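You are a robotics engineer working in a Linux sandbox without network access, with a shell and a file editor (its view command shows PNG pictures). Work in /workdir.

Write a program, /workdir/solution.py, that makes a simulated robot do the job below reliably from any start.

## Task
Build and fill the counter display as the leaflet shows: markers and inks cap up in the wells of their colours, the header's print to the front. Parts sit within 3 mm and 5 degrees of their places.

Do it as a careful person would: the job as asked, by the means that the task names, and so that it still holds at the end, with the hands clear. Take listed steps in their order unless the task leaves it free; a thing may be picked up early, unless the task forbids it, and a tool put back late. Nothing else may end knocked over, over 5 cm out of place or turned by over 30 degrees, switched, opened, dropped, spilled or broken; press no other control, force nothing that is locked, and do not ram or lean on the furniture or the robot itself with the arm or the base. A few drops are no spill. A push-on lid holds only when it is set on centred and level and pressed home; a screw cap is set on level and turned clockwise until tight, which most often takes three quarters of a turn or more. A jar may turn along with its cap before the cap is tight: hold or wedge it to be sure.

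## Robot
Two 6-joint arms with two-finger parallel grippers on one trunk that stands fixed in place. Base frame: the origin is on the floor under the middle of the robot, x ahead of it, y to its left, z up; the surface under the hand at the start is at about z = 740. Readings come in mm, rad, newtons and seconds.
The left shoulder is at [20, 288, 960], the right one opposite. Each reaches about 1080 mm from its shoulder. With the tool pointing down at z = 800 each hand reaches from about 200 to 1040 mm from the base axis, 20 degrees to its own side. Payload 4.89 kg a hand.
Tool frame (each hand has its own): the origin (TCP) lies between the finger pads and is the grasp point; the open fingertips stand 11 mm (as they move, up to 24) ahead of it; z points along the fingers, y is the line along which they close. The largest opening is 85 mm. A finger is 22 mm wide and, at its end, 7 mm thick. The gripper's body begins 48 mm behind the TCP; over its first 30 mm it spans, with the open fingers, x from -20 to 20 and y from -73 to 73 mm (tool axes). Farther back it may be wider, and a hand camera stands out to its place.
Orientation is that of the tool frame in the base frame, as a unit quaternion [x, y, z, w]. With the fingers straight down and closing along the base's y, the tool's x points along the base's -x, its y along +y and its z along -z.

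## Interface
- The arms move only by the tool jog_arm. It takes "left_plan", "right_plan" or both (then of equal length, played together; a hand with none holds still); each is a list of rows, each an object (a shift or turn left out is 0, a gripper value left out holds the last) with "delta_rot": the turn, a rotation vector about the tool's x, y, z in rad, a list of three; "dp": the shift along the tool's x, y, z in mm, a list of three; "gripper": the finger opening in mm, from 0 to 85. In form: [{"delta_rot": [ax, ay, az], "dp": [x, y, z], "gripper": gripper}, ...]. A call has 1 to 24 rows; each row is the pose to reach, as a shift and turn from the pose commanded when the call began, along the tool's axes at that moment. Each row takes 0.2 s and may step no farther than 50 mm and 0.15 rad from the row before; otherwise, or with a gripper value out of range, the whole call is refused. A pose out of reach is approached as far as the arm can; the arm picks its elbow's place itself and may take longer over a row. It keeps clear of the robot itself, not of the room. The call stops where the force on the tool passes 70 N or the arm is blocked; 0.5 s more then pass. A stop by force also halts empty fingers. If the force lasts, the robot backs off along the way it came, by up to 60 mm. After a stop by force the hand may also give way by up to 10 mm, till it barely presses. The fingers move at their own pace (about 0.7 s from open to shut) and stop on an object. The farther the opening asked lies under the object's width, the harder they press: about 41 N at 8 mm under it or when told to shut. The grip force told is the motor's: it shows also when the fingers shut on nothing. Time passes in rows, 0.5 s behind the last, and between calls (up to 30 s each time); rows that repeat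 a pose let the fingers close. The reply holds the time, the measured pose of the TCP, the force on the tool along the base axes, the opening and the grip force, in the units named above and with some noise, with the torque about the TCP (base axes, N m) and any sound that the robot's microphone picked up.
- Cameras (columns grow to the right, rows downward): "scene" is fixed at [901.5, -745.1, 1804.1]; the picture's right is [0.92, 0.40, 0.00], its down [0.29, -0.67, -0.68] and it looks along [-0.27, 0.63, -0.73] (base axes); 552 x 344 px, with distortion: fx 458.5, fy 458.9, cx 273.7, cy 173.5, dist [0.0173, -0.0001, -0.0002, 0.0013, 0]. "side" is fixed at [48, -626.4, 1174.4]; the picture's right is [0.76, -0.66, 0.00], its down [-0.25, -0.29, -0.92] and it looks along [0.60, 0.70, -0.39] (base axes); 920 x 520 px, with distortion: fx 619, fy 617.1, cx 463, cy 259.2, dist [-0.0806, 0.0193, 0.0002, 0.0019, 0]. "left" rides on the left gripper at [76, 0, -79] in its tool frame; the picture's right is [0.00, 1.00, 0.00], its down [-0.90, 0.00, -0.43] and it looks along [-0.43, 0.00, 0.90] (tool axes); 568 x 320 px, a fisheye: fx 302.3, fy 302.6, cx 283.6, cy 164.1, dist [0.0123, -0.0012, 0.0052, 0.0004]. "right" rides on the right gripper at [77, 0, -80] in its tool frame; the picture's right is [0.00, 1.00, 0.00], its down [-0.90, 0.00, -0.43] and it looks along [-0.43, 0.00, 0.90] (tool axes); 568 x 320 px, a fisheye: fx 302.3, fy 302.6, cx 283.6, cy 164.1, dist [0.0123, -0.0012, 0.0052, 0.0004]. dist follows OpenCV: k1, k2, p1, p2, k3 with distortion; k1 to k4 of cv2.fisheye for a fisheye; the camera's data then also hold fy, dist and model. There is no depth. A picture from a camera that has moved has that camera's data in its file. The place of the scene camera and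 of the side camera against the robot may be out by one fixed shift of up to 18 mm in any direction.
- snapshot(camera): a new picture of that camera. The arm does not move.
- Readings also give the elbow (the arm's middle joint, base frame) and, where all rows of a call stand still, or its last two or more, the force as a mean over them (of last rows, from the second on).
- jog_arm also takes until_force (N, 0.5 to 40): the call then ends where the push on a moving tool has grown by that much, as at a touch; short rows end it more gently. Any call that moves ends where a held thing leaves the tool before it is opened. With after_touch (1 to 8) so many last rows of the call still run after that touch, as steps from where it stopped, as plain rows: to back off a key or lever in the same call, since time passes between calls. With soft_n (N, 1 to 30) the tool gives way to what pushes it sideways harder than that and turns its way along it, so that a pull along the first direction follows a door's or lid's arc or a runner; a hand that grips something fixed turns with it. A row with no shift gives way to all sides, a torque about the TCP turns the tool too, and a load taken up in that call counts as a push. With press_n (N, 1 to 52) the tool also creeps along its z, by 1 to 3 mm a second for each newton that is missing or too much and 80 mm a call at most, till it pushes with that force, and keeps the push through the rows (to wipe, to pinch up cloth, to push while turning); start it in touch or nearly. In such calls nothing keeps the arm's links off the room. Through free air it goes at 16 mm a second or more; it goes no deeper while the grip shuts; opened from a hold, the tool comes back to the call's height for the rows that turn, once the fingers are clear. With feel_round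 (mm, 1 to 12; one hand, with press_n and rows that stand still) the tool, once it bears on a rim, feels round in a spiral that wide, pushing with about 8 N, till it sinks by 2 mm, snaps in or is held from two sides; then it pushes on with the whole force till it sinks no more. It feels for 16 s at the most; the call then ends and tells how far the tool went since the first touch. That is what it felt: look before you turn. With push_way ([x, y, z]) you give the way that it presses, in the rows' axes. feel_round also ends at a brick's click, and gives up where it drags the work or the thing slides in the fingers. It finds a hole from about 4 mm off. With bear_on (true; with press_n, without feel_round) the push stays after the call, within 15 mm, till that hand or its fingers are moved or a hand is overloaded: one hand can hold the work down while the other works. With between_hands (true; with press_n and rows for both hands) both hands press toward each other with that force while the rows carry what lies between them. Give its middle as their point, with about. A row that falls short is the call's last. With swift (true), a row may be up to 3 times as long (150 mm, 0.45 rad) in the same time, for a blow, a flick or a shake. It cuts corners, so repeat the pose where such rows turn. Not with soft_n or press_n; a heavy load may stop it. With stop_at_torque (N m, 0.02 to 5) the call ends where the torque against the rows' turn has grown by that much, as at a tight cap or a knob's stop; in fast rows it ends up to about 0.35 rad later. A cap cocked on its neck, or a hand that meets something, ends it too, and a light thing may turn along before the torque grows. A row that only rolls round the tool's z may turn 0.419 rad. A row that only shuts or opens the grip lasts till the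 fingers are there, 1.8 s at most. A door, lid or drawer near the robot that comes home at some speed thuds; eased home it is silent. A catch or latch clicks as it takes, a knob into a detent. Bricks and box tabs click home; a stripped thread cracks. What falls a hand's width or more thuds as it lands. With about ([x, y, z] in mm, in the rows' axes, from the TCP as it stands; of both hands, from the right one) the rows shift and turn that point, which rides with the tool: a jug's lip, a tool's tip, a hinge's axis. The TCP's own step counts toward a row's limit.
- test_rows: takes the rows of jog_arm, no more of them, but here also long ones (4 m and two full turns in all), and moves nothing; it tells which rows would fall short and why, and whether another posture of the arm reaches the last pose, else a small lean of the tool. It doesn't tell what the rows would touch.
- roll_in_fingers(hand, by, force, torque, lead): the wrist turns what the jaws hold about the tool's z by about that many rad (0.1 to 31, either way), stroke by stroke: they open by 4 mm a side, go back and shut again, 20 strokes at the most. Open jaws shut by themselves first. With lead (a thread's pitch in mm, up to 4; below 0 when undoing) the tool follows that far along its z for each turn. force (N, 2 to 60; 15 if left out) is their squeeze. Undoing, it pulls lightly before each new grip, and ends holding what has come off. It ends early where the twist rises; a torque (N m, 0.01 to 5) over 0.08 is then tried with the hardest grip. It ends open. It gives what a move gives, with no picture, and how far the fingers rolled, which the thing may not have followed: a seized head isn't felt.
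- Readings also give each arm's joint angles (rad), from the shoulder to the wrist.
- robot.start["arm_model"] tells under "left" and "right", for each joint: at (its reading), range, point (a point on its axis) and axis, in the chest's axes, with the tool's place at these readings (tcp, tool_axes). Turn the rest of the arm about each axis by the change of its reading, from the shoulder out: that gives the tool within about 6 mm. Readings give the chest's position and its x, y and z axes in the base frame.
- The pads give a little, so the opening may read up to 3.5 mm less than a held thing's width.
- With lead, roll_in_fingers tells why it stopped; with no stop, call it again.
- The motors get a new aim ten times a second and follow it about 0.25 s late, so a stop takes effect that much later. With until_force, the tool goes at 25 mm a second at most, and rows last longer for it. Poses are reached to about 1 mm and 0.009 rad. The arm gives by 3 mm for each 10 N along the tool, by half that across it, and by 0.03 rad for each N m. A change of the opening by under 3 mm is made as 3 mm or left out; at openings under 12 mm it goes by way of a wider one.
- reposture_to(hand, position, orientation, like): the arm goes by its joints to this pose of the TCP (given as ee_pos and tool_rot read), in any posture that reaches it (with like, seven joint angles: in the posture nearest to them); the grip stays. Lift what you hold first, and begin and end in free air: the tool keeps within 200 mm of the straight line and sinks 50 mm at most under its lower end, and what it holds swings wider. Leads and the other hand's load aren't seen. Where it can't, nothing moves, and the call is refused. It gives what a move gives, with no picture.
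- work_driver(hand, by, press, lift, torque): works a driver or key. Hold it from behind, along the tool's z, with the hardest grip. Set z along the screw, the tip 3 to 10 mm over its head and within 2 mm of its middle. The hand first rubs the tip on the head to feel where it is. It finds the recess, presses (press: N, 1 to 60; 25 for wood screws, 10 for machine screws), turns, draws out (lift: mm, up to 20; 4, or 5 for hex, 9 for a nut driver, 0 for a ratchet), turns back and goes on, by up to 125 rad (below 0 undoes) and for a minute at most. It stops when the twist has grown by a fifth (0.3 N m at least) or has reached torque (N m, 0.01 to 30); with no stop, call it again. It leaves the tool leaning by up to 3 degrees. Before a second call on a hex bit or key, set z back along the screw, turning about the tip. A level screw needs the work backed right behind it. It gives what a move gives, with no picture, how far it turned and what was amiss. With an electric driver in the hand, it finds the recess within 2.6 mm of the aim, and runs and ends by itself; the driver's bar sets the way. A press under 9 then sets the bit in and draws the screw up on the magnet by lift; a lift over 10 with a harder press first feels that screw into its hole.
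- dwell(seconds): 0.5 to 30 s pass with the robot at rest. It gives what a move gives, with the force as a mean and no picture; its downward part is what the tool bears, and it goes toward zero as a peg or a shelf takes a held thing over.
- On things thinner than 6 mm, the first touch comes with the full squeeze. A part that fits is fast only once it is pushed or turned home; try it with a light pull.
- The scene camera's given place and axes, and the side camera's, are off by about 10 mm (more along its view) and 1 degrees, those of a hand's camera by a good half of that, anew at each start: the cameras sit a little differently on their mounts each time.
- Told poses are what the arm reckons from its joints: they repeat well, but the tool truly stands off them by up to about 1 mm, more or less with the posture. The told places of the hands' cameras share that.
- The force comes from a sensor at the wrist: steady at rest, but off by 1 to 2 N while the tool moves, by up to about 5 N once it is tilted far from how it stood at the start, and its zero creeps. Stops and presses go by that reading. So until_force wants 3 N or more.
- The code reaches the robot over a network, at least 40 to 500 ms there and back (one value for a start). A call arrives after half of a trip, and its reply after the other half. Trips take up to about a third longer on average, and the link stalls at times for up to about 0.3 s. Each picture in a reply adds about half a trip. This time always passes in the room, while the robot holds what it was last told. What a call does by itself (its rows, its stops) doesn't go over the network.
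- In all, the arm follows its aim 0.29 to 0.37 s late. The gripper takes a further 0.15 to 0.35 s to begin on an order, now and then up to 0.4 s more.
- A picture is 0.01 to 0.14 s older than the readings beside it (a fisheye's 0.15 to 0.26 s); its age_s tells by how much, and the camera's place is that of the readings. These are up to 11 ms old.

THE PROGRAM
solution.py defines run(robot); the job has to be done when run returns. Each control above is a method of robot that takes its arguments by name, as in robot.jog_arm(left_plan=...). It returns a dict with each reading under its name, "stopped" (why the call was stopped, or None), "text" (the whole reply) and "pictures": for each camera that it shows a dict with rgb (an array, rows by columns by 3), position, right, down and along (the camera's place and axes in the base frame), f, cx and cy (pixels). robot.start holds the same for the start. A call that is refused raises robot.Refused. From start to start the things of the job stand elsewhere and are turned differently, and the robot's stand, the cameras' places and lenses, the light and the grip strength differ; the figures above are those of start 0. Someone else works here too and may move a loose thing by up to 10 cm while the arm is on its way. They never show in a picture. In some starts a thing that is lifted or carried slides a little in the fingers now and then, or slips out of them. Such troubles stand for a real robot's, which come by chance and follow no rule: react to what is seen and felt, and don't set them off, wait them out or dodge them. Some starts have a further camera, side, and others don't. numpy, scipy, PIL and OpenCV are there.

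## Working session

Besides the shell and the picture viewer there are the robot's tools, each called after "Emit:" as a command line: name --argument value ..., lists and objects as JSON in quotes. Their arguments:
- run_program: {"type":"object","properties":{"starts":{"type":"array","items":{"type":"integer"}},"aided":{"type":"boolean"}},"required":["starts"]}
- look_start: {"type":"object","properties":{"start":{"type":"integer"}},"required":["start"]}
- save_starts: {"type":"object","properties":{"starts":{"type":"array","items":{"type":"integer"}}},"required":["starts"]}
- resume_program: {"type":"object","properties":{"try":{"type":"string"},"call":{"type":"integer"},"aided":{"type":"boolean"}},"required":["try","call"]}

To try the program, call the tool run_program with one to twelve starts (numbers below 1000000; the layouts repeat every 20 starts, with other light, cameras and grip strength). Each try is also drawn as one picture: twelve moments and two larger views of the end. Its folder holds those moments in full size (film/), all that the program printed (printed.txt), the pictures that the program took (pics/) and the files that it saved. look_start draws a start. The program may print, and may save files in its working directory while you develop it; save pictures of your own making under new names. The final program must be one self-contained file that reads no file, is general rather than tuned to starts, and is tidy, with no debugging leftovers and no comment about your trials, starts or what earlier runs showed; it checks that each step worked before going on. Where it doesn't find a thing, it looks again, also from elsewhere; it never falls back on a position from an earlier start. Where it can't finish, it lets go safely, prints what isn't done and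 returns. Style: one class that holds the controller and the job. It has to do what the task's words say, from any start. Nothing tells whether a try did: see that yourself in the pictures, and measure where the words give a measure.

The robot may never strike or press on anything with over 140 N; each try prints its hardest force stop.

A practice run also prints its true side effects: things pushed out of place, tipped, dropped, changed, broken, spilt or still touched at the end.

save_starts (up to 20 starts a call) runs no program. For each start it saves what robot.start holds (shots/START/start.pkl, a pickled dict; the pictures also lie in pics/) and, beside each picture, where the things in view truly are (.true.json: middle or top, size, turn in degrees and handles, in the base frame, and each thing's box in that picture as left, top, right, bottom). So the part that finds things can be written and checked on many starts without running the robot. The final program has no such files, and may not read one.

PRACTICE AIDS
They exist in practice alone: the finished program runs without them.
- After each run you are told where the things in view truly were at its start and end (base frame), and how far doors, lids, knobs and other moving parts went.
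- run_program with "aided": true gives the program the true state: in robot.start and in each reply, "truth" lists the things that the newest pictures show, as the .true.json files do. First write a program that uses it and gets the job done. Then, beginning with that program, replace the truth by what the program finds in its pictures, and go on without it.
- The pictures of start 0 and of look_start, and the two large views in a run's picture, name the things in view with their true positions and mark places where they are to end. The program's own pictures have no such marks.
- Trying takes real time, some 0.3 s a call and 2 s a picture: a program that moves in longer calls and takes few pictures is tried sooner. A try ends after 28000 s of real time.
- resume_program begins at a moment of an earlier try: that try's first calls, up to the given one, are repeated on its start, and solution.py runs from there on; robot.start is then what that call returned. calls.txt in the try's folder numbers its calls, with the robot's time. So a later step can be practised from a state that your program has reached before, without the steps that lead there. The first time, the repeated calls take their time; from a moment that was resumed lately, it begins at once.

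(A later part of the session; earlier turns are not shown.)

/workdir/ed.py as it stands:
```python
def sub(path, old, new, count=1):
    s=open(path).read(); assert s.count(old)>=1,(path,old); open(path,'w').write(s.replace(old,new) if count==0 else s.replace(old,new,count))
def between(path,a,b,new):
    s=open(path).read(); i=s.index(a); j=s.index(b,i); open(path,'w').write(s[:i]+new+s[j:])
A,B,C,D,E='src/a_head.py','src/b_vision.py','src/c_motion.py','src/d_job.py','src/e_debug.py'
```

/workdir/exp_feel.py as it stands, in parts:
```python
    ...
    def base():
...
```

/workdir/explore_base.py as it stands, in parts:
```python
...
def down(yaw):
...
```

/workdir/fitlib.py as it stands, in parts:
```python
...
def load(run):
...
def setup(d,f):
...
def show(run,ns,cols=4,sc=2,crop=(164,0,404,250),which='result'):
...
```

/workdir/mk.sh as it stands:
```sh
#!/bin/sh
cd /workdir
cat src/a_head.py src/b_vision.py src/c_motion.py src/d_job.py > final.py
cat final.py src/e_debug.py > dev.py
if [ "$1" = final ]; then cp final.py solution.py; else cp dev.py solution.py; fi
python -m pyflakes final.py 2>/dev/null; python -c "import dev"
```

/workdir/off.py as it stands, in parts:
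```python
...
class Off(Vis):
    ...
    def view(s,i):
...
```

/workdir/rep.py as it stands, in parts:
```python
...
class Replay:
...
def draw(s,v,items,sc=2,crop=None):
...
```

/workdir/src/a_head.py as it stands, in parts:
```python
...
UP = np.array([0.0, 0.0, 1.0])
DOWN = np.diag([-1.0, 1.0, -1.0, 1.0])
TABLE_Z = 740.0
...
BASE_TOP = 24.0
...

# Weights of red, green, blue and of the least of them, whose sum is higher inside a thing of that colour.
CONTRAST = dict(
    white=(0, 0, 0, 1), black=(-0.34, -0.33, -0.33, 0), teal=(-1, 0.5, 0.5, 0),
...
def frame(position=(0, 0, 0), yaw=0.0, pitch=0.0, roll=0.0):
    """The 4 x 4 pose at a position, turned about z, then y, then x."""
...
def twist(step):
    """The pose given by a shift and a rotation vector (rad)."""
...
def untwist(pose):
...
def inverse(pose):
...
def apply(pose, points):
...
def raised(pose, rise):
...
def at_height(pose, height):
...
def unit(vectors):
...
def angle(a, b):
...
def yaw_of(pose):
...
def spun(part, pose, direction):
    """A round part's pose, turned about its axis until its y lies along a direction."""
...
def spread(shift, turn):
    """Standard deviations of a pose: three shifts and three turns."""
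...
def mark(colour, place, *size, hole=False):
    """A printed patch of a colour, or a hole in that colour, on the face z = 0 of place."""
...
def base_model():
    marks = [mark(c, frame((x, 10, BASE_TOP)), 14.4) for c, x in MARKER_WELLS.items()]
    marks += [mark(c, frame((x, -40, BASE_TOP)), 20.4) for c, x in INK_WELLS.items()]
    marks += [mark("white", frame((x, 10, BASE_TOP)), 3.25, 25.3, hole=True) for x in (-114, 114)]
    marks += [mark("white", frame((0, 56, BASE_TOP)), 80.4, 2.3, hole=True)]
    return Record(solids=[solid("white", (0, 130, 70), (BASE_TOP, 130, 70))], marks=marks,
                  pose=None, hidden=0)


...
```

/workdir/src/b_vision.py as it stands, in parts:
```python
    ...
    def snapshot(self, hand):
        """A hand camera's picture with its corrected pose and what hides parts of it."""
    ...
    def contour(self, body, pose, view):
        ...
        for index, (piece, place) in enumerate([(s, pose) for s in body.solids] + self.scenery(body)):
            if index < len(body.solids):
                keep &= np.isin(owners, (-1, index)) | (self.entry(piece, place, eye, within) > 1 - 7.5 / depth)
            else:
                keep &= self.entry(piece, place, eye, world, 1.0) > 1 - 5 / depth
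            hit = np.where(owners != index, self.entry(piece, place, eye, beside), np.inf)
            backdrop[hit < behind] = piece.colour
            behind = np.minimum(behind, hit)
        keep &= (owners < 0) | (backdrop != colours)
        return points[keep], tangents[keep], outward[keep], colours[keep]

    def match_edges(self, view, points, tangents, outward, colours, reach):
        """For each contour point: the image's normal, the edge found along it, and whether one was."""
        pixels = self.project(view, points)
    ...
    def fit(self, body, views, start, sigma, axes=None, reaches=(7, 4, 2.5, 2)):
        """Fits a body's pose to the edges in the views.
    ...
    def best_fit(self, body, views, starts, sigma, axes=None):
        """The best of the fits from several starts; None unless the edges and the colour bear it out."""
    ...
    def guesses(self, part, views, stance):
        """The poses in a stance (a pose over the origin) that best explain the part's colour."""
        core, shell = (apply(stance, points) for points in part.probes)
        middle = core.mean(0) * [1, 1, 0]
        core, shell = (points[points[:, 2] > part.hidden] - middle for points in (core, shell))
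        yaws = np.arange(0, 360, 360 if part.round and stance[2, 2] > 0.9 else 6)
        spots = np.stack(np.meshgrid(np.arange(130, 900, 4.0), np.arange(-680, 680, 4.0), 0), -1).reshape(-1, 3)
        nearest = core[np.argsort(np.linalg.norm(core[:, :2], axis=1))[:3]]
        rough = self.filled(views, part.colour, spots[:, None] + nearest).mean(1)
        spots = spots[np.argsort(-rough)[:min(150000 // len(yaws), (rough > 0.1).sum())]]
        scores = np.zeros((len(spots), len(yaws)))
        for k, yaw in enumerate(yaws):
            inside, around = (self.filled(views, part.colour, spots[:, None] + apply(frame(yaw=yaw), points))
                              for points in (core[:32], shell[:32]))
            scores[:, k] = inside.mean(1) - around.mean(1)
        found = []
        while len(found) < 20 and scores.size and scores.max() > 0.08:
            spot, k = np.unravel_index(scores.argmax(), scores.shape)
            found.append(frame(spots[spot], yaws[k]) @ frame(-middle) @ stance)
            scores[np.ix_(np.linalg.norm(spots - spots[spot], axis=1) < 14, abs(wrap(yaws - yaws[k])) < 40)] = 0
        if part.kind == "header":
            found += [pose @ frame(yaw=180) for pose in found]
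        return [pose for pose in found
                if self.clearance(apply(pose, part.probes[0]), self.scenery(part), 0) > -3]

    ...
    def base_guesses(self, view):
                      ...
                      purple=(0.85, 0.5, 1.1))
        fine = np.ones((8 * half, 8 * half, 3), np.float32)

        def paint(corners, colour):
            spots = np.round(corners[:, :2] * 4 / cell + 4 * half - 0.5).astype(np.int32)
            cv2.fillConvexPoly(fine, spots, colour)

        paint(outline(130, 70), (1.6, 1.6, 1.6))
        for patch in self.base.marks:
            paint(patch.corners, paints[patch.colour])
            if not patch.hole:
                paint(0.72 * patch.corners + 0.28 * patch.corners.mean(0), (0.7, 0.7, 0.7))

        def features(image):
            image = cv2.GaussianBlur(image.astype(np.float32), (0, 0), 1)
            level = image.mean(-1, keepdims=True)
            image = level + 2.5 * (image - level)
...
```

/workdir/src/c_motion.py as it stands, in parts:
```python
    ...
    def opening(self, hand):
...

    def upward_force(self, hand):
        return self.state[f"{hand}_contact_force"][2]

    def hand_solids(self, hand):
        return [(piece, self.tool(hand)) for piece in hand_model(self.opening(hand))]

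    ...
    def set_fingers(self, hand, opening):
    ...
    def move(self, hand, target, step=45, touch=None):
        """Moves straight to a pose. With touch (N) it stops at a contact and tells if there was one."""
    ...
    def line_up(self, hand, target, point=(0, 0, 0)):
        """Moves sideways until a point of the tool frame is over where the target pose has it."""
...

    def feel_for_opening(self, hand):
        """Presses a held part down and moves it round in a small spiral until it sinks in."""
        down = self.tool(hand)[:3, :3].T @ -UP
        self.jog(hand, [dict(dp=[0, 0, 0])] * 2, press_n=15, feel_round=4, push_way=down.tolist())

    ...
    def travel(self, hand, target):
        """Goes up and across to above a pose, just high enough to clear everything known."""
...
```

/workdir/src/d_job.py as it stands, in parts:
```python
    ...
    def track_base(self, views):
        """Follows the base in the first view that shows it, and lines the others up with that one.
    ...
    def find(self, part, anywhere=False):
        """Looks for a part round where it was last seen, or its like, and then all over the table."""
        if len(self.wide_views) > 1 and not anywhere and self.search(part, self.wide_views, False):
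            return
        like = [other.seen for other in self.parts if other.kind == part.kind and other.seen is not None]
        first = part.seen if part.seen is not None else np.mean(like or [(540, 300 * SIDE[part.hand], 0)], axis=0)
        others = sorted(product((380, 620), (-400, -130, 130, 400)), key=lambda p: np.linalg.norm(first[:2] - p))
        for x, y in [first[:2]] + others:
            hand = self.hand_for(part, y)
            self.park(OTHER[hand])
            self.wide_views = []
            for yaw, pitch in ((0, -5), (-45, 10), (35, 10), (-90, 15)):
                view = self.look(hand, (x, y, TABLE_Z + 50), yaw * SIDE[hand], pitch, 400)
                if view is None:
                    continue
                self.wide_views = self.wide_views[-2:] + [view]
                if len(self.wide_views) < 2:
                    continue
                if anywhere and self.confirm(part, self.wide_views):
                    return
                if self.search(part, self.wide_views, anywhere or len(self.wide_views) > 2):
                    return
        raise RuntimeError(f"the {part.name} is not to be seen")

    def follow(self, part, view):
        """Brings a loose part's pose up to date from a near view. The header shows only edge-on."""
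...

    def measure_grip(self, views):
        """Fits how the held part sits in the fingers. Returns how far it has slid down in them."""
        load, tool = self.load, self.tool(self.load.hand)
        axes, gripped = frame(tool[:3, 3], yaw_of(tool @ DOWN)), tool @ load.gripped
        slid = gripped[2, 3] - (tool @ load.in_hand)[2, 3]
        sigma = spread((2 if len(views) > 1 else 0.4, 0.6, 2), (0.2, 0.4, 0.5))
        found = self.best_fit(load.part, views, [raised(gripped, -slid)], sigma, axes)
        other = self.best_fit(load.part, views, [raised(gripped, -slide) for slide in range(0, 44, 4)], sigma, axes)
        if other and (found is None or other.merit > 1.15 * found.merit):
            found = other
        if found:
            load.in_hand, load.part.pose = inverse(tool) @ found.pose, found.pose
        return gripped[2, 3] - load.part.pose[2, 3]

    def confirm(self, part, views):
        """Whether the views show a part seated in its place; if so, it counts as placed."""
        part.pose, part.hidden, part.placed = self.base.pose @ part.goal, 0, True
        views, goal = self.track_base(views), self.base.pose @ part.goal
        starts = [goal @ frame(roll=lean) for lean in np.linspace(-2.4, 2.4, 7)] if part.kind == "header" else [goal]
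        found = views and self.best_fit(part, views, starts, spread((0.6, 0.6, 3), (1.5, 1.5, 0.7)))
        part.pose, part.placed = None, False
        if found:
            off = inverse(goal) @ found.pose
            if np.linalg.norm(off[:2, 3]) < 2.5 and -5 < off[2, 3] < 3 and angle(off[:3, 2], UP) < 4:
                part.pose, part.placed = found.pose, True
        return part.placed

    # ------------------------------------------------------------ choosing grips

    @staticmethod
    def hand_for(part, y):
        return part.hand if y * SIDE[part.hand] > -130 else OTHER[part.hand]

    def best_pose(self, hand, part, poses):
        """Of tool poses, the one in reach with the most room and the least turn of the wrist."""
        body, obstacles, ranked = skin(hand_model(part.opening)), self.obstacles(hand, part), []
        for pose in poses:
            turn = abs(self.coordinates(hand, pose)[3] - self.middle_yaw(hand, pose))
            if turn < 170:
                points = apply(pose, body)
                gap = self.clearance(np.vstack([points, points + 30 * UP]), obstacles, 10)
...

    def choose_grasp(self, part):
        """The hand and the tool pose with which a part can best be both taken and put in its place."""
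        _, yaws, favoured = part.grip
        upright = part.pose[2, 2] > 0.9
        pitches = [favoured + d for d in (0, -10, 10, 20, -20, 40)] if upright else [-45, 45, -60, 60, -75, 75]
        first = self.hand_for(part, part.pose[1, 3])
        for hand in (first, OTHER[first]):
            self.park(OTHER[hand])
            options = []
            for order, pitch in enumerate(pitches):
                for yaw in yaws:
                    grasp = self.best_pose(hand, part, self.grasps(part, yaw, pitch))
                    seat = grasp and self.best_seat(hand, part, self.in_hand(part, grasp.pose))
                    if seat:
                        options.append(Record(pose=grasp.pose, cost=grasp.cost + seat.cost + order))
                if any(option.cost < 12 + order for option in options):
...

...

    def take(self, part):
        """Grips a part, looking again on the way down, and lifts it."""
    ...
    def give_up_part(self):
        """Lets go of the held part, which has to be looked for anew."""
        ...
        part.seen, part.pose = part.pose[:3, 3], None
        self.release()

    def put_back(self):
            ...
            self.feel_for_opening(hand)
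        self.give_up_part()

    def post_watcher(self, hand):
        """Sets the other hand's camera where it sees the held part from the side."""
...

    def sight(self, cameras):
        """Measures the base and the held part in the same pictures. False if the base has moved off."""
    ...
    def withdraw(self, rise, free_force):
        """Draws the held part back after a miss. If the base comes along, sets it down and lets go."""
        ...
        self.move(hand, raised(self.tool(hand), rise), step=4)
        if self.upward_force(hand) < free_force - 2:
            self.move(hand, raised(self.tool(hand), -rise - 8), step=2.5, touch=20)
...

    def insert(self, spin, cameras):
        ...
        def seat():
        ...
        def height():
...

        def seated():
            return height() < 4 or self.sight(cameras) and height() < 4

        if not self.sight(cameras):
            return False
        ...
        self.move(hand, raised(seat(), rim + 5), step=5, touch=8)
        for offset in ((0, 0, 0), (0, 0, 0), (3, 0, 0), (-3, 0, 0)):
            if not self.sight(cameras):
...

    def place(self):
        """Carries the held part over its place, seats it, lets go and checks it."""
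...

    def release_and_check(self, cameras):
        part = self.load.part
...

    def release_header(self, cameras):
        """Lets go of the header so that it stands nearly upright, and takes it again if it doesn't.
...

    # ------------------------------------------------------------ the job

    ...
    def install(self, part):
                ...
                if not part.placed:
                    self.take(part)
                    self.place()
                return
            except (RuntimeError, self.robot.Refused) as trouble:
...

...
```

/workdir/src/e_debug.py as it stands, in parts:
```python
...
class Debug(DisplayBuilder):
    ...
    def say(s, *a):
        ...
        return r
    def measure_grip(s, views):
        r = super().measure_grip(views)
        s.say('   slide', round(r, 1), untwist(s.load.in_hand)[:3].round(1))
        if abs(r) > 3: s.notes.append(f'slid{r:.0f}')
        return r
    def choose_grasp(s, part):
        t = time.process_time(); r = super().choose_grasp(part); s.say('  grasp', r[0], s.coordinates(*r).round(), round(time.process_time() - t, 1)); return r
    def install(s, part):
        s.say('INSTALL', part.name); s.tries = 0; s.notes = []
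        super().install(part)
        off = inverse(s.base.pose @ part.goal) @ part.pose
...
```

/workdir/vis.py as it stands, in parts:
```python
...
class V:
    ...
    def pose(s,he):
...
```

```bash
cd /workdir && python snapfit.py 013_start42 >/dev/null; python snapfit.py 013_start17 > /dev/null; python - <<'E'
from fitlib import *
show('013_start42',[307,317,347,351,355,359,500,505],sc=2); a=cv2.imread('m.png')
show('013_start17',[475,555,590,628],sc=2); cv2.imwrite('m.png',np.vstack([a,cv2.imread('m.png')]))
L=Replay('013_start17').L
for i in range(503,518):
    r=L[i][2]
    if 'left_opening' in r and L[i][0]=='jog_arm': print(i,r['left_ee_pos'],r['left_joint angles'],r['left_contact_force'],len(L[i][1].get('left_plan',[])),r['text'][:200] if 'text' in r else '')
E
```

```text
503 [614.2, 350.8, 973.8] [-0.12, 0.19, 0.0, 1.812, 2.025, 1.566, 1.449] [0.4, 0.1, -0.4] 2 
504 [614.3, 350.6, 926.1] [-0.117, 0.244, 0.0, 1.883, 2.155, 1.573, 1.452] [0.3, 0.0, -0.3] 11 
506 [615.5, 350.7, 926.3] [-0.117, 0.246, 0.0, 1.88, 2.155, 1.573, 1.457] [4.3, 0.1, -0.6] 1 
507 [615.5, 350.7, 926.3] [-0.117, 0.246, 0.0, 1.88, 2.155, 1.573, 1.457] [4.2, -0.2, -0.5] 1 
508 [614.8, 350.8, 943.3] [-0.117, 0.222, 0.0, 1.855, 2.101, 1.569, 1.456] [15.1, -0.3, -51.8] 7 
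509 [614.8, 350.7, 943.7] [-0.117, 0.222, 0.0, 1.855, 2.098, 1.571, 1.456] [11.3, -0.4, -49.7] 2 
510 [616.2, 350.9, 966.3] [-0.112, 0.199, 0.0, 1.824, 2.058, 1.583, 1.459] [0.0, 0.4, -1.5] 2 
511 [615.3, 350.1, 966.2] [-0.117, 0.197, 0.0, 1.827, 2.058, 1.569, 1.456] [0.5, 0.1, -1.4] 2 
512 [614.7, 350.6, 965.8] [-0.119, 0.195, 0.0, 1.831, 2.059, 1.571, 1.454] [0.2, -0.2, -1.5] 2 
513 [616.1, 350.9, 965.7] [-0.115, 0.202, 0.0, 1.82, 2.051, 1.576, 1.457] [0.1, 0.0, -1.3] 2 
514 [616.1, 350.9, 965.7] [-0.115, 0.202, 0.0, 1.82, 2.051, 1.576, 1.457] [0.3, 0.3, -1.3] 2 
515 [615.4, 350.3, 943.3] [-0.115, 0.225, 0.0, 1.859, 2.112, 1.573, 1.456] [-0.4, -0.1, 0.5] 19 
516 [620.4, 345.1, 944.7] [-0.096, 0.244, 0.0, 1.824, 2.084, 1.593, 1.44] [-2.7, 7.5, 7.2] 2 
517 [620.3, 345.0, 944.7] [-0.096, 0.246, 0.0, 1.822, 2.077, 1.595, 1.438] [0.2, 0.3, -0.5] 1 
```

View /workdir/m.png

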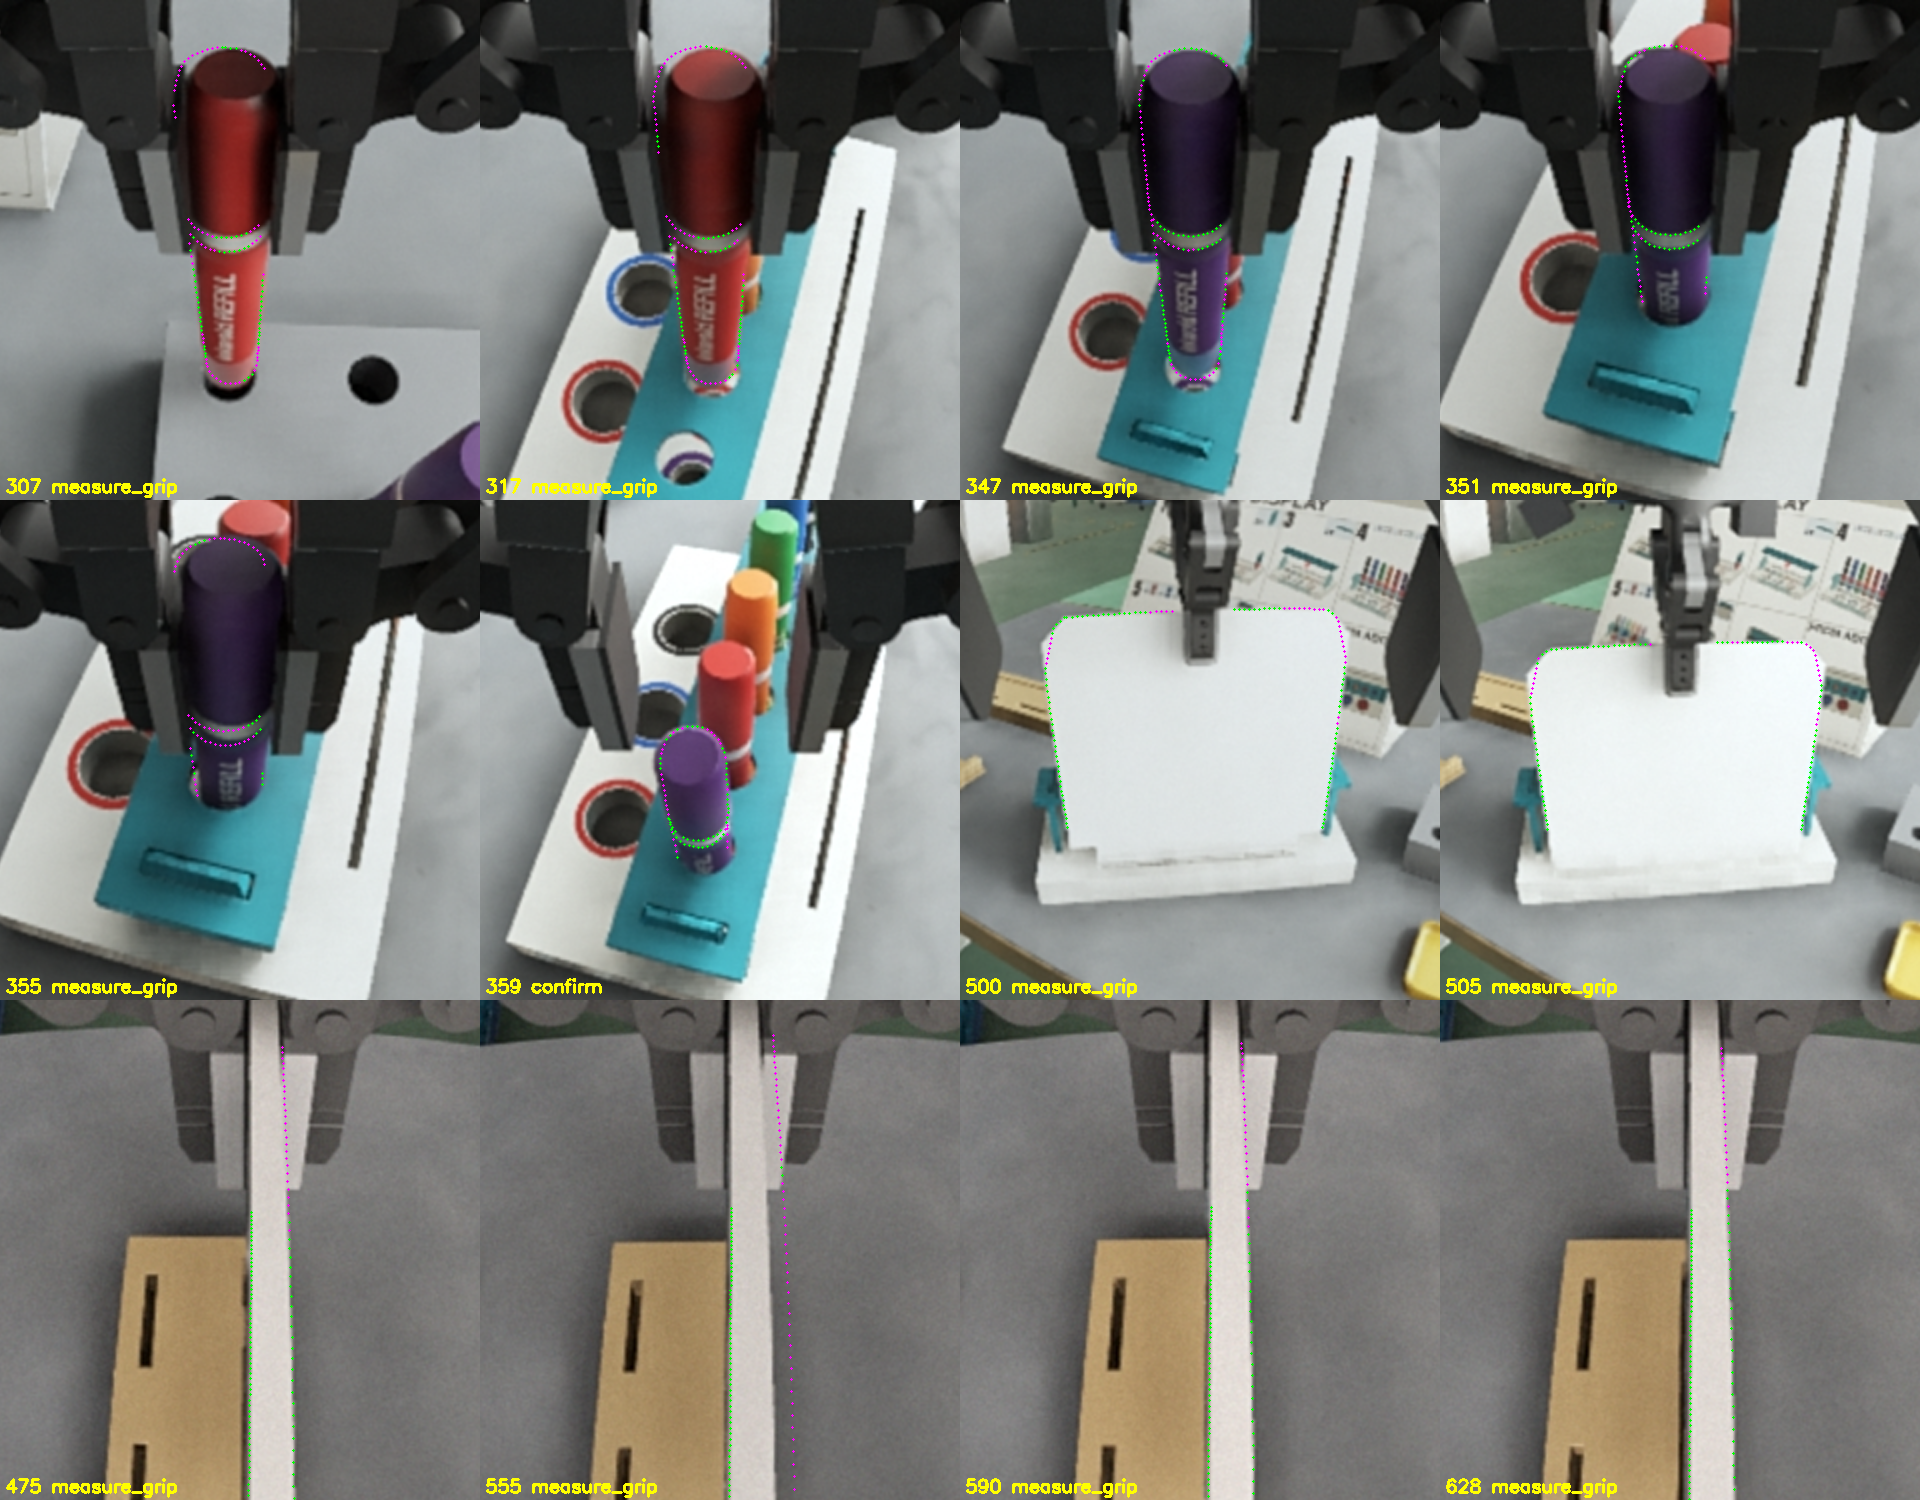

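```bash
cd /workdir && cat > t4.py <<'E'
from fitlib import *
ims=[]
for run,ns in (('013_start42',(344,347)),('013_start17',None)):
    d,F=load(run)
    if ns is None: ns=[f['n'] for f in F if f['name']=='second cheek' and f['who']=='measure_grip'][1:3]
    for n in ns:
        f=[f for f in F if f['n']==n][0]; p,V=setup(d,f); print(n,d.base.pose[:3,3],[t['centre'] for t in d.robot.truth if 'base' in t['name']])
        ims.append(draw(d,V[-1],[(d.base,d.base.pose)],3,(124,0,444,290)))
cv2.imwrite('m.png',np.vstack([np.hstack(ims[:2]),np.hstack(ims[2:4])]))
E
python t4.py
```

```text
344 [525.79 -82.98 739.64] [[526.0, -81.0, 752.0]]
347 [526.02 -84.04 739.7 ] [[526.0, -81.0, 752.0]]
123 [571.38  41.1  739.25] [[572.0, 41.0, 752.0]]
126 [571.8   40.55 739.08] [[572.0, 41.0, 752.0]]
```

View /workdir/m.png

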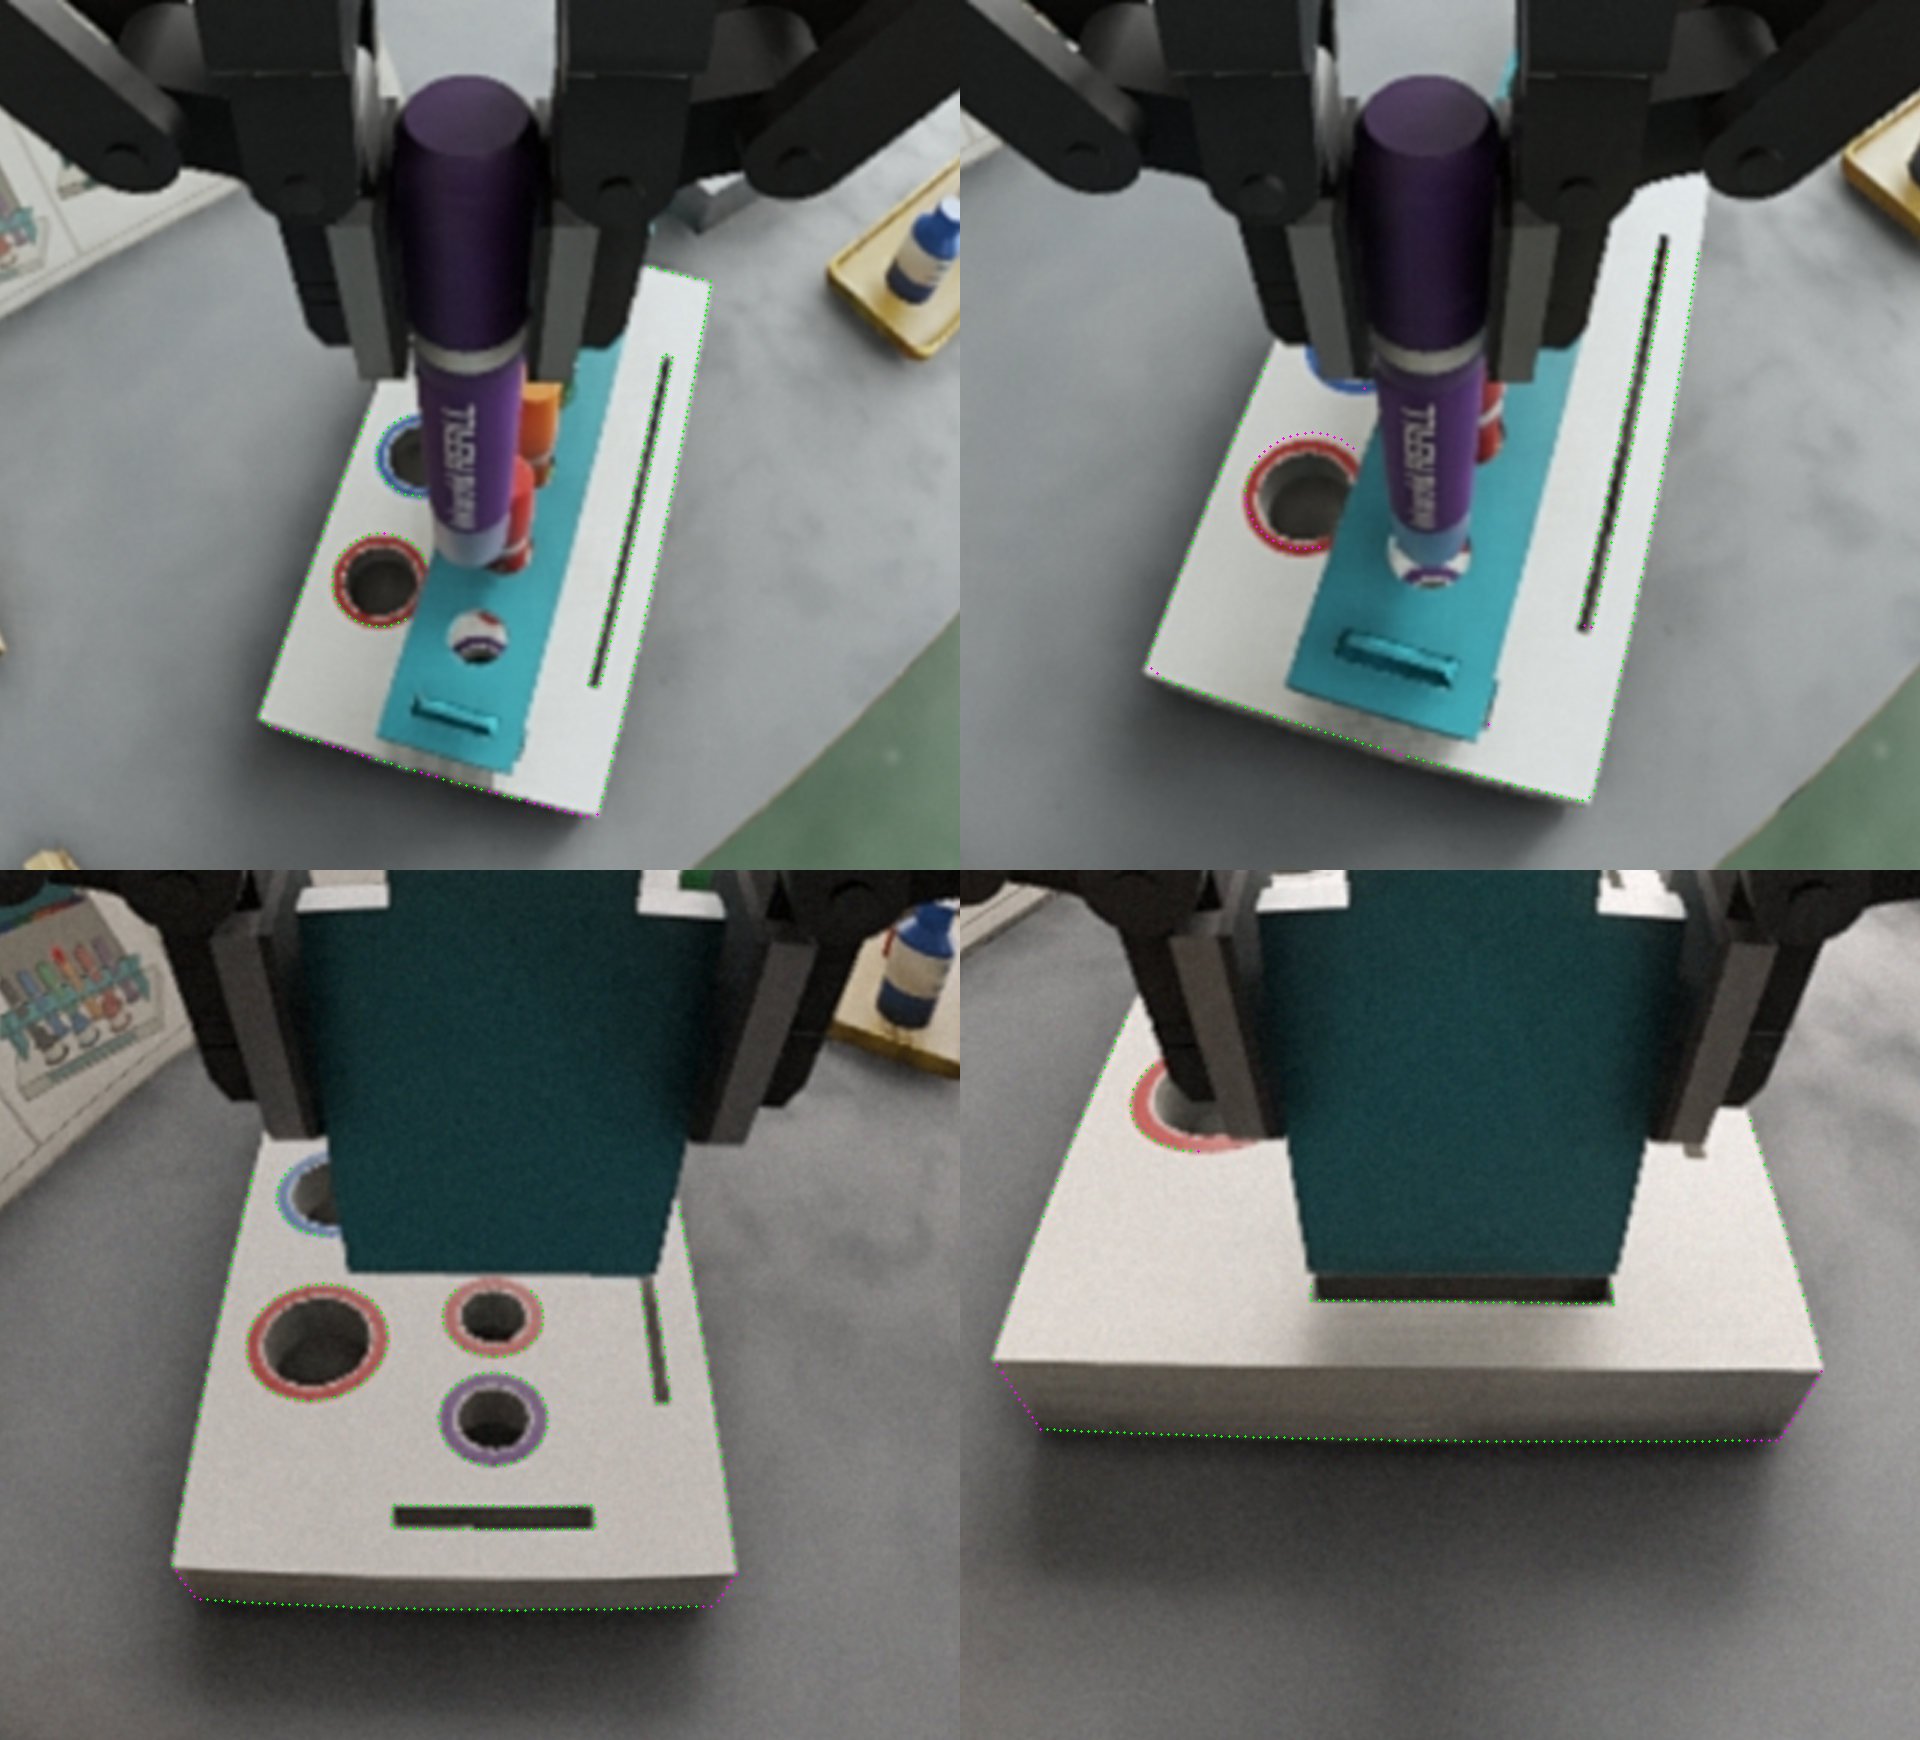

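```bash
cd /workdir && python - <<'EOF'
from ed import *
sub(A,'''    marks = [mark(c, frame((x, 10, BASE_TOP)), 14.4)''','''    marks = [mark("white", frame((0, 0, BASE_TOP)), 130, 70)]
    marks += [mark(c, frame((x, 10, BASE_TOP)), 14.4)''')
sub(B,"        for patch in self.base.marks:","        for patch in self.base.marks[1:]:")
sub(B,'''        keep &= (owners < 0) | (backdrop != colours)
''','''        keep &= (owners < 0) | (backdrop != colours)
        if body is self.base:
            # A lower edge counts only where it shows well apart from the brighter one above it.
            keep &= (owners < 0) | (points[:, 2] < 1) & (-outward[:, 2] * BASE_TOP * view.focal[0] > 9 * depth)
''')
between(C,"    def upward_force(","    def hand_solids(",'''    def force(self, hand):
        return np.array(self.state[f"{hand}_contact_force"])

''')
sub(D,"self.upward_force(hand)","self.force(hand)[2]",0)
sub(D,'''                if anywhere and self.confirm(part, self.wide_views):''','''                if anywhere and self.confirm(part, self.track_base(self.wide_views) or self.wide_views):''')
between(D,"    def measure_grip(","    # ------------------------------------------------------------ choosing grips",'''    def measure_grip(self, views):
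        """Fits how the held part sits in the fingers, where it may have slid down. Returns the fit."""
        load, tool = self.load, self.tool(self.load.hand)
        axes, gripped = frame(tool[:3, 3], yaw_of(tool @ DOWN)), tool @ load.gripped
        sigma = spread((2 if len(views) > 1 else 0.4, 1.5, 2), (0.2, 0.4, 0.5))
        found = self.best_fit(load.part, views, [raised(gripped, -load.slid)], sigma, axes)
        if load.part.kind != "header" or len(views) > 1:
            other = self.best_fit(load.part, views, [raised(gripped, -slide) for slide in range(0, 44, 4)], sigma, axes)
            if other and other.share > 0.5 and other.count > 40 and (not found or other.merit > 1.15 * found.merit):
                found = other
        if found:
            load.in_hand, load.part.pose = inverse(tool) @ found.pose, found.pose
            load.slid = gripped[2, 3] - found.pose[2, 3]
        return found

    def centre_camera(self):
        """Trims a camera's mount until the held part shows midway between the fingers.

        Far things stay where they show, since the mount was measured on those.
        """
        load, near, far = self.load, 110, 370
        off = apply(load.in_hand, (0, 0, load.part.grip[0]))[1]
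        turn = 0.7 * np.clip(off, -2, 2) / (far - near)
        self.mount[load.hand] = self.mount[load.hand] @ twist(np.array([-far * turn, 0, 0, 0, turn, 0]))

    def confirm(self, part, views):
        """Whether the views show a part seated in its place rather than caught above it."""
        part.hidden, goal = 0, self.base.pose @ part.goal
        leans = np.linspace(-2.4, 2.4, 7) if part.kind == "header" else [0]
        seated = self.best_fit(part, views, [goal @ frame(roll=lean) for lean in leans],
                               spread((0.8, 0.8, 3), (1.5, 1.5, 0.7)))
        if seated is None:
            return False
        caught = part.kind != "header" and self.best_fit(part, views, [raised(goal, rise) for rise in (9, 18)],
                                                         spread((4, 4, 2), (4, 4, 2)))
        if caught and caught.merit > seated.merit and caught.pose[2, 3] > goal[2, 3] + 7:
            return False
        off = inverse(goal) @ seated.pose
        if np.linalg.norm(off[:2, 3]) < 2.7 and abs(off[2, 3]) < 5 and angle(off[:3, 2], UP) < 4:
            part.pose, part.placed = seated.pose, True
        return part.placed

''')
between(D,"    def take(","    def post_watcher(",'''    def grip(self, part):
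        """Closes a hand on a part, looking again on the way down."""
        hand, grasp = self.choose_grasp(part)
        planned = self.in_hand(part, grasp)

        def look_again():
            self.follow(part, self.snapshot(hand))
            pose = spun(part, part.pose, grasp[:3, 1])
            if part.kind == "header":
                # Gripped at a lean, it would bind in its slot.
                pose = pose @ frame(roll=-np.degrees(pose[2, 1]))
            return pose @ inverse(planned)

        self.set_fingers(hand, part.opening)
        self.travel(hand, raised(grasp, 110))
        for rise in (48, 0):
            target = raised(look_again(), rise)
            self.line_up(hand, target)
            if self.move(hand, target, step=5, touch=7) and self.tool(hand)[2, 3] > target[2, 3] + 3:
                part.pose = None
                raise RuntimeError("the fingers met something")
        target, free_force = look_again(), self.force(hand)
        if np.linalg.norm((target - self.tool(hand))[:2, 3]) > 4:
            raise RuntimeError("it has moved")
        self.wide_views = []
        self.set_fingers(hand, max(0, part.width - 9))
        if not max(1, part.width - 5) < self.opening(hand) < part.width + 4:
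            part.pose = None
            raise RuntimeError("the fingers did not close on it")
        # The pads have centred and squared the part; the rest of the miss stays.
        miss = untwist(inverse(target) @ self.tool(hand)) * (1, 0, 1, 0, 1, 0)
        in_hand = inverse(twist(miss)) @ planned
        self.load = Record(hand=hand, part=part, gripped=in_hand, in_hand=in_hand, slid=0.0,
                           taken_at=self.tool(hand), opening=self.opening(hand), free_force=free_force)
        part.hidden = 0

    def lift(self):
        """Draws the held part out of its holder, giving way sideways where it binds."""
        load, hand = self.load, self.load.hand
        for _ in range(5):
            push = (self.force(hand) - load.free_force) * (1, 1, 0)
            if np.linalg.norm(push) > 1.5:
                self.move(hand, frame(1.5 * unit(push) + 0.15 * push) @ self.tool(hand))
            load.taken_at = at_height(self.tool(hand), load.taken_at[2, 3])
            if not self.move(hand, raised(load.taken_at, 40), step=5, touch=15):
                break
        else:
            raise RuntimeError("it sticks in its holder")
        found = self.measure_grip([self.snapshot(hand)])
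        if load.slid > 12:
            raise RuntimeError("it has slid in the fingers")
        if found and found.share > 0.55:
            self.centre_camera()

    def release(self):
        """Opens the fingers and draws the hand up. Returns a view from before and one from after that."""
        load, self.load = self.load, None
        self.set_fingers(load.hand, load.part.opening)
        near = self.snapshot(load.hand)
        load.part.seen, load.part.pose = load.part.pose[:3, 3], None
        self.move(load.hand, raised(self.tool(load.hand), 55), step=12)
        return [near, self.snapshot(load.hand)]

    def put_back(self):
        """Sets the held part down where it was taken from."""
        load, hand = self.load, self.load.hand
        if np.linalg.norm((load.taken_at - self.tool(hand))[:2, 3]) > 12:
            self.travel(hand, raised(load.taken_at, 60))
        for offset in OFFSETS:
            target = load.taken_at @ frame(offset)
            self.line_up(hand, target)
            self.move(hand, raised(target, -4), step=2.5, touch=13)
            if self.tool(hand)[2, 3] < target[2, 3] + load.slid + 6 or offset == OFFSETS[-1]:
                break
            self.move(hand, raised(self.tool(hand), 7), step=4)
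        self.release()

''')
sub(D,"            self.give_up_part()\n            raise RuntimeError(\"it has jammed\")","            self.release()\n            raise RuntimeError(\"it has jammed\")")
sub(D,'''        def seated():
            return height() < 4 or self.sight(cameras) and height() < 4

''','')
between(D,"        for offset in ((0, 0, 0), (0, 0, 0), (3","    def place(",'''        for attempt, offset in enumerate(OFFSETS[:1] + OFFSETS):
            if not self.sight(cameras):
                return False
            if height() < rim + 2:
                self.move(hand, raised(self.tool(hand), rim + 5 - height()), step=4)
            target = seat() @ frame(offset)
            self.line_up(hand, target, load.in_hand[:3, 3])
            free_force = self.force(hand)[2]
            self.move(hand, raised(target, -6 - max(0, load.slid)), step=2.5, touch=13)
            # A marker would only pivot in the fingers if it were moved round on a rim.
            if height() > 4 and attempt and part.kind != "marker":
                self.feel_for_opening(hand)
            if height() < 4:
                return True
            rim = min((rim for rim in part.rims if rim > height() - 5), default=height())
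            self.withdraw(max(5, rim + 6 - height()), free_force)
        raise RuntimeError("it does not go in")

''')
between(D,'''        if part.kind == "header":
            self.release_header(cameras)''',"    # ------------------------------------------------------------ the job",'''        self.let_go(1)

    def let_go(self, side):
        """Releases the seated part and checks it.

        The header tips against a wall of its slot, and tips least if its foot is at that same
        wall: so it is first shifted to one side (1 or -1).
        """
        hand, part = self.load.hand, self.load.part
        self.track_base([self.snapshot(hand)])
        if part.kind == "header":
            target = self.base.pose @ part.goal @ frame((0, 2.5 * side, 0)) @ inverse(self.load.in_hand)
            self.move(hand, raised(self.tool(hand), 8), step=4)
            self.line_up(hand, target)
            self.move(hand, raised(self.tool(hand), -14), step=2, touch=6)
        if not self.confirm(part, self.release()):
            raise RuntimeError("it does not show in its place")

    def straighten(self, part):
        """Takes hold of the placed header again as long as it leans too far in its slot."""
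        for side in (-1, 1, -1):
            if abs((inverse(self.base.pose) @ part.pose)[1, 2]) > np.radians(1.25):
                part.placed = False
                self.grip(part)
                self.let_go(side)

''')
sub(D,'''                    self.take(part)
                    self.place()
''','''                    self.grip(part)
                    self.lift()
                    self.place()
                if part.kind == "header":
                    self.straighten(part)
''')
sub(A,"\n# Weights of red","""
# Sideways shifts with which a part is tried in an opening.
OFFSETS = ((0, 0, 0), (1.7, 0, 0), (-1.7, 0, 0), (0, 1.7, 0), (0, -1.7, 0), (3.2, 0, 0), (-3.2, 0, 0))

# Weights of red""")
between(E,"    def measure_grip(","    def choose_grasp",'''    def measure_grip(s, views):
        r = super().measure_grip(views); x = s.load.slid
        s.say('   slide', round(x, 1), untwist(s.load.in_hand)[:3].round(1), 'y', round(apply(s.load.in_hand, (0, 0, s.load.part.grip[0]))[1], 2))
        if abs(x) > 3 and f'slid{x:.0f}' not in s.notes: s.notes.append(f'slid{x:.0f}')
        return r
    def lift(s):
        p = (s.force(s.load.hand) - s.load.free_force).round(1); s.say('  push', p)
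        if np.linalg.norm(p[:2]) > 1.5: s.notes.append(f'push{np.linalg.norm(p[:2]):.0f}')
        super().lift()
''')
between(E,"    def release_and_check(","    def feel_for",'''    def let_go(s, side):
        part = s.load.part
        super().let_go(side)
        if part.kind == 'header': s.notes.append(f'lean{(inverse(s.base.pose) @ part.pose)[1, 2] * 57.3:.1f}')
''')
EOF
./mk.sh; python t3.py | head -1 | tr '|' '\n' | awk '{print $3}' | sort | head -8 | xargs; cat > t5.py <<'E'
from fitlib import *
for run in ('013_start42','013_start17'):
  d,F=load(run); seen=set()
  for f in F:
    if f['n'] in seen: continue
    seen.add(f['n'])
    p,V=setup(d,f)
    if f['who']=='confirm' and p.kind!='header':
        d.lines=[]; p.placed=False; ok=d.confirm(p,V); p.placed=False; print(p.name,ok,[l.split(p.name)[1] for l in d.lines])
    if f['who']=='measure_grip' and run[-2:]=='42':
        level=frame((*d.base.pose[:2,3],TABLE_Z),yaw_of(d.base.pose))
        r=d.fit(d.base,V[-1:],level,spread((4,4,.7),(.1,.1,2)),reaches=(9,6,4,2.5,2))
        if r.count and f['n']>290: print('   ',f['n'],V[-1].hand,f"{r.share:.2f}",r.count,r.pose[:3,3].round(1))
E
python t5.py
```

```text
0.69 0.69 0.72 0.75 0.77 0.80 0.80 0.81
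first cheek True [' 1 0.88 102 err [ 1.4 -0.3 -0.3] tilt 0.6/0', ' 2 0.49 91 err [ 1.4 -0.3 15.8] tilt 0.6/0']
second cheek True [' 1 0.92 103 err [ 0.5  0.1 -0.3] tilt 0.3/0', ' 2 0.51 93 err [ 0.8 -0.2 17. ] tilt 2.9/0']
bridge True [' 1 0.71 341 err [ 0.8 -0.4 -1. ] tilt 0.2/0', ' NONE 0.42 188 True err [ 0.2 -0.4  8.7] tilt 0.0/0']
black marker True [' 1 0.87 78 err [ 0.2 -1.7 -3.2] tilt 0.2/0', ' 2 0.58 53 err [-1.2 -1.9  5.4] tilt 4.1/0']
blue marker True [' 1 0.7 62 err [-0.7 -1.9 -1.8] tilt 0.6/0', ' 2 0.6 56 err [-2.4 -0.5  6.4] tilt 3.0/0']
green marker True [' 1 0.75 69 err [-1.7 -1.  -1.6] tilt 0.4/0', ' 2 0.6 57 err [-3.  -0.2  5.6] tilt 2.4/0']
orange marker True [' 1 0.88 79 err [-1.8 -1.7 -0.1] tilt 0.6/0', ' 2 0.82 73 err [-2.6 -0.9  6.4] tilt 3.6/0']
    307 right 0.63 93 [524.7 -82.7 739.9]
    311 right 0.98 341 [525.3 -82.4 739.7]
    317 right 0.96 364 [524.8 -82.5 739.5]
red marker True [' 1 0.84 71 err [-0.8 -2.1 -2.5] tilt 0.5/0', ' 2 0.72 59 err [-1.8 -1.4  5.3] tilt 3.6/0']
    340 right 0.66 165 [524.9 -82.8 740.1]
    344 right 1.00 306 [525.3 -82.3 739.8]
    347 right 0.99 304 [524.5 -82.  739.7]
    351 right 0.99 288 [524.3 -82.6 739.4]
    353 right 0.98 281 [524.4 -82.2 739.4]
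    355 right 0.98 274 [524.5 -82.1 739.4]
purple marker False [' 1 0.62 53 err [  1.7  -2.3 -15.5] tilt 0.6/6', ' 2 0.75 66 err [-0.1 -2.1 -8.6] tilt 3.5/6']
    384 right 0.98 409 [525.5 -82.2 739.4]
    388 right 0.91 629 [525.6 -80.9 738.8]
black ink True [' 1 0.52 44 err [ 0.2 -0.5 -1.4] tilt 0.5/0', ' 2 0.48 53 err [3.  1.5 5.6] tilt 2.7/0']
    412 right 0.80 191 [524.4 -82.8 739.7]
    416 right 1.00 403 [525.5 -82.  739.6]
    423 right 0.88 604 [525.5 -81.  739.1]
blue ink True [' 1 0.91 72 err [ 0.2  0.1 -1.2] tilt 0.3/0', ' 2 0.57 60 err [2.4 2.3 4.8] tilt 2.5/0']
    448 right 0.59 45 [526.  -85.6 739.9]
    452 right 1.00 364 [525.5 -81.7 739.6]
    457 right 0.81 478 [525.4 -80.7 739.4]
red ink True [' 1 0.87 62 err [ 0.1  0.2 -1.1] tilt 0.1/0', ' NONE 0.36 35 True err [-0.1  0.6  8.2] tilt 0.0/0']
    492 right 0.63 202 [526.2 -80.3 739.8]
    500 right 0.43 101 [525.  -82.3 739.7]
    505 right 0.38 91 [525.1 -82.2 739.7]
first cheek True [' 1 0.71 68 err [-0.6  0.4 -2.9] tilt 0.6/0', ' 2 0.47 76 err [-0.5  0.1 15.4] tilt 1.2/0']
second cheek True [' 1 0.73 74 err [-0.5  0.1 -3.2] tilt 0.3/0', ' 2 0.55 93 err [-0.3 -0.3 15.2] tilt 1.5/0']
bridge True [' 1 0.67 327 err [-0.2  0.1 -1.6] tilt 0.1/0', ' 2 0.47 216 err [-1.3 -0.2  5.9] tilt 6.1/0']
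black marker True [' 1 0.84 81 err [-0.2  1.3 -2.4] tilt 0.5/0', ' 2 0.57 59 err [-1.9  0.   5.6] tilt 1.6/0']
blue marker True [' 1 0.74 70 err [-0.8  1.2 -1.3] tilt 0.4/0', ' 2 0.57 61 err [-0.5 -1.6  8.8] tilt 1.9/0']
green marker True [' 1 0.86 78 err [-0.9  1.7 -1.8] tilt 0.5/0', ' NONE 0.42 46 True err [-1.2  2.2  8. ] tilt 0.0/0']
orange marker True [' 1 0.96 90 err [-0.3  1.6 -2.9] tilt 0.6/0', ' 2 0.59 61 err [-0.3 -0.6  6.5] tilt 2.0/0']
red marker True [' 1 0.94 88 err [-1.1  1.6 -2.1] tilt 0.8/1', ' 2 0.72 68 err [-0.8  1.   5. ] tilt 3.1/1']
purple marker True [' 1 0.89 74 err [-0.5  1.6 -1.5] tilt 1.0/0', ' 2 0.73 62 err [-0.4  0.7  5.3] tilt 3.8/0']
black ink True [' 1 0.66 65 err [-0.3  0.9  0.3] tilt 0.6/0', ' NONE 0.34 41 True err [-0.5  1.7  8.8] tilt 0.0/0']
blue ink True [' 1 0.9 81 err [-0.1  0.7 -0.6] tilt 0.1/0', ' 2 0.48 56 err [3.  1.3 5.9] tilt 2.5/0']
red ink True [' 1 0.8 70 err [ 0.1  0.3 -0.1] tilt 0.5/0', ' NONE 0.42 47 True err [0.  0.5 8.4] tilt 0.0/0']
```

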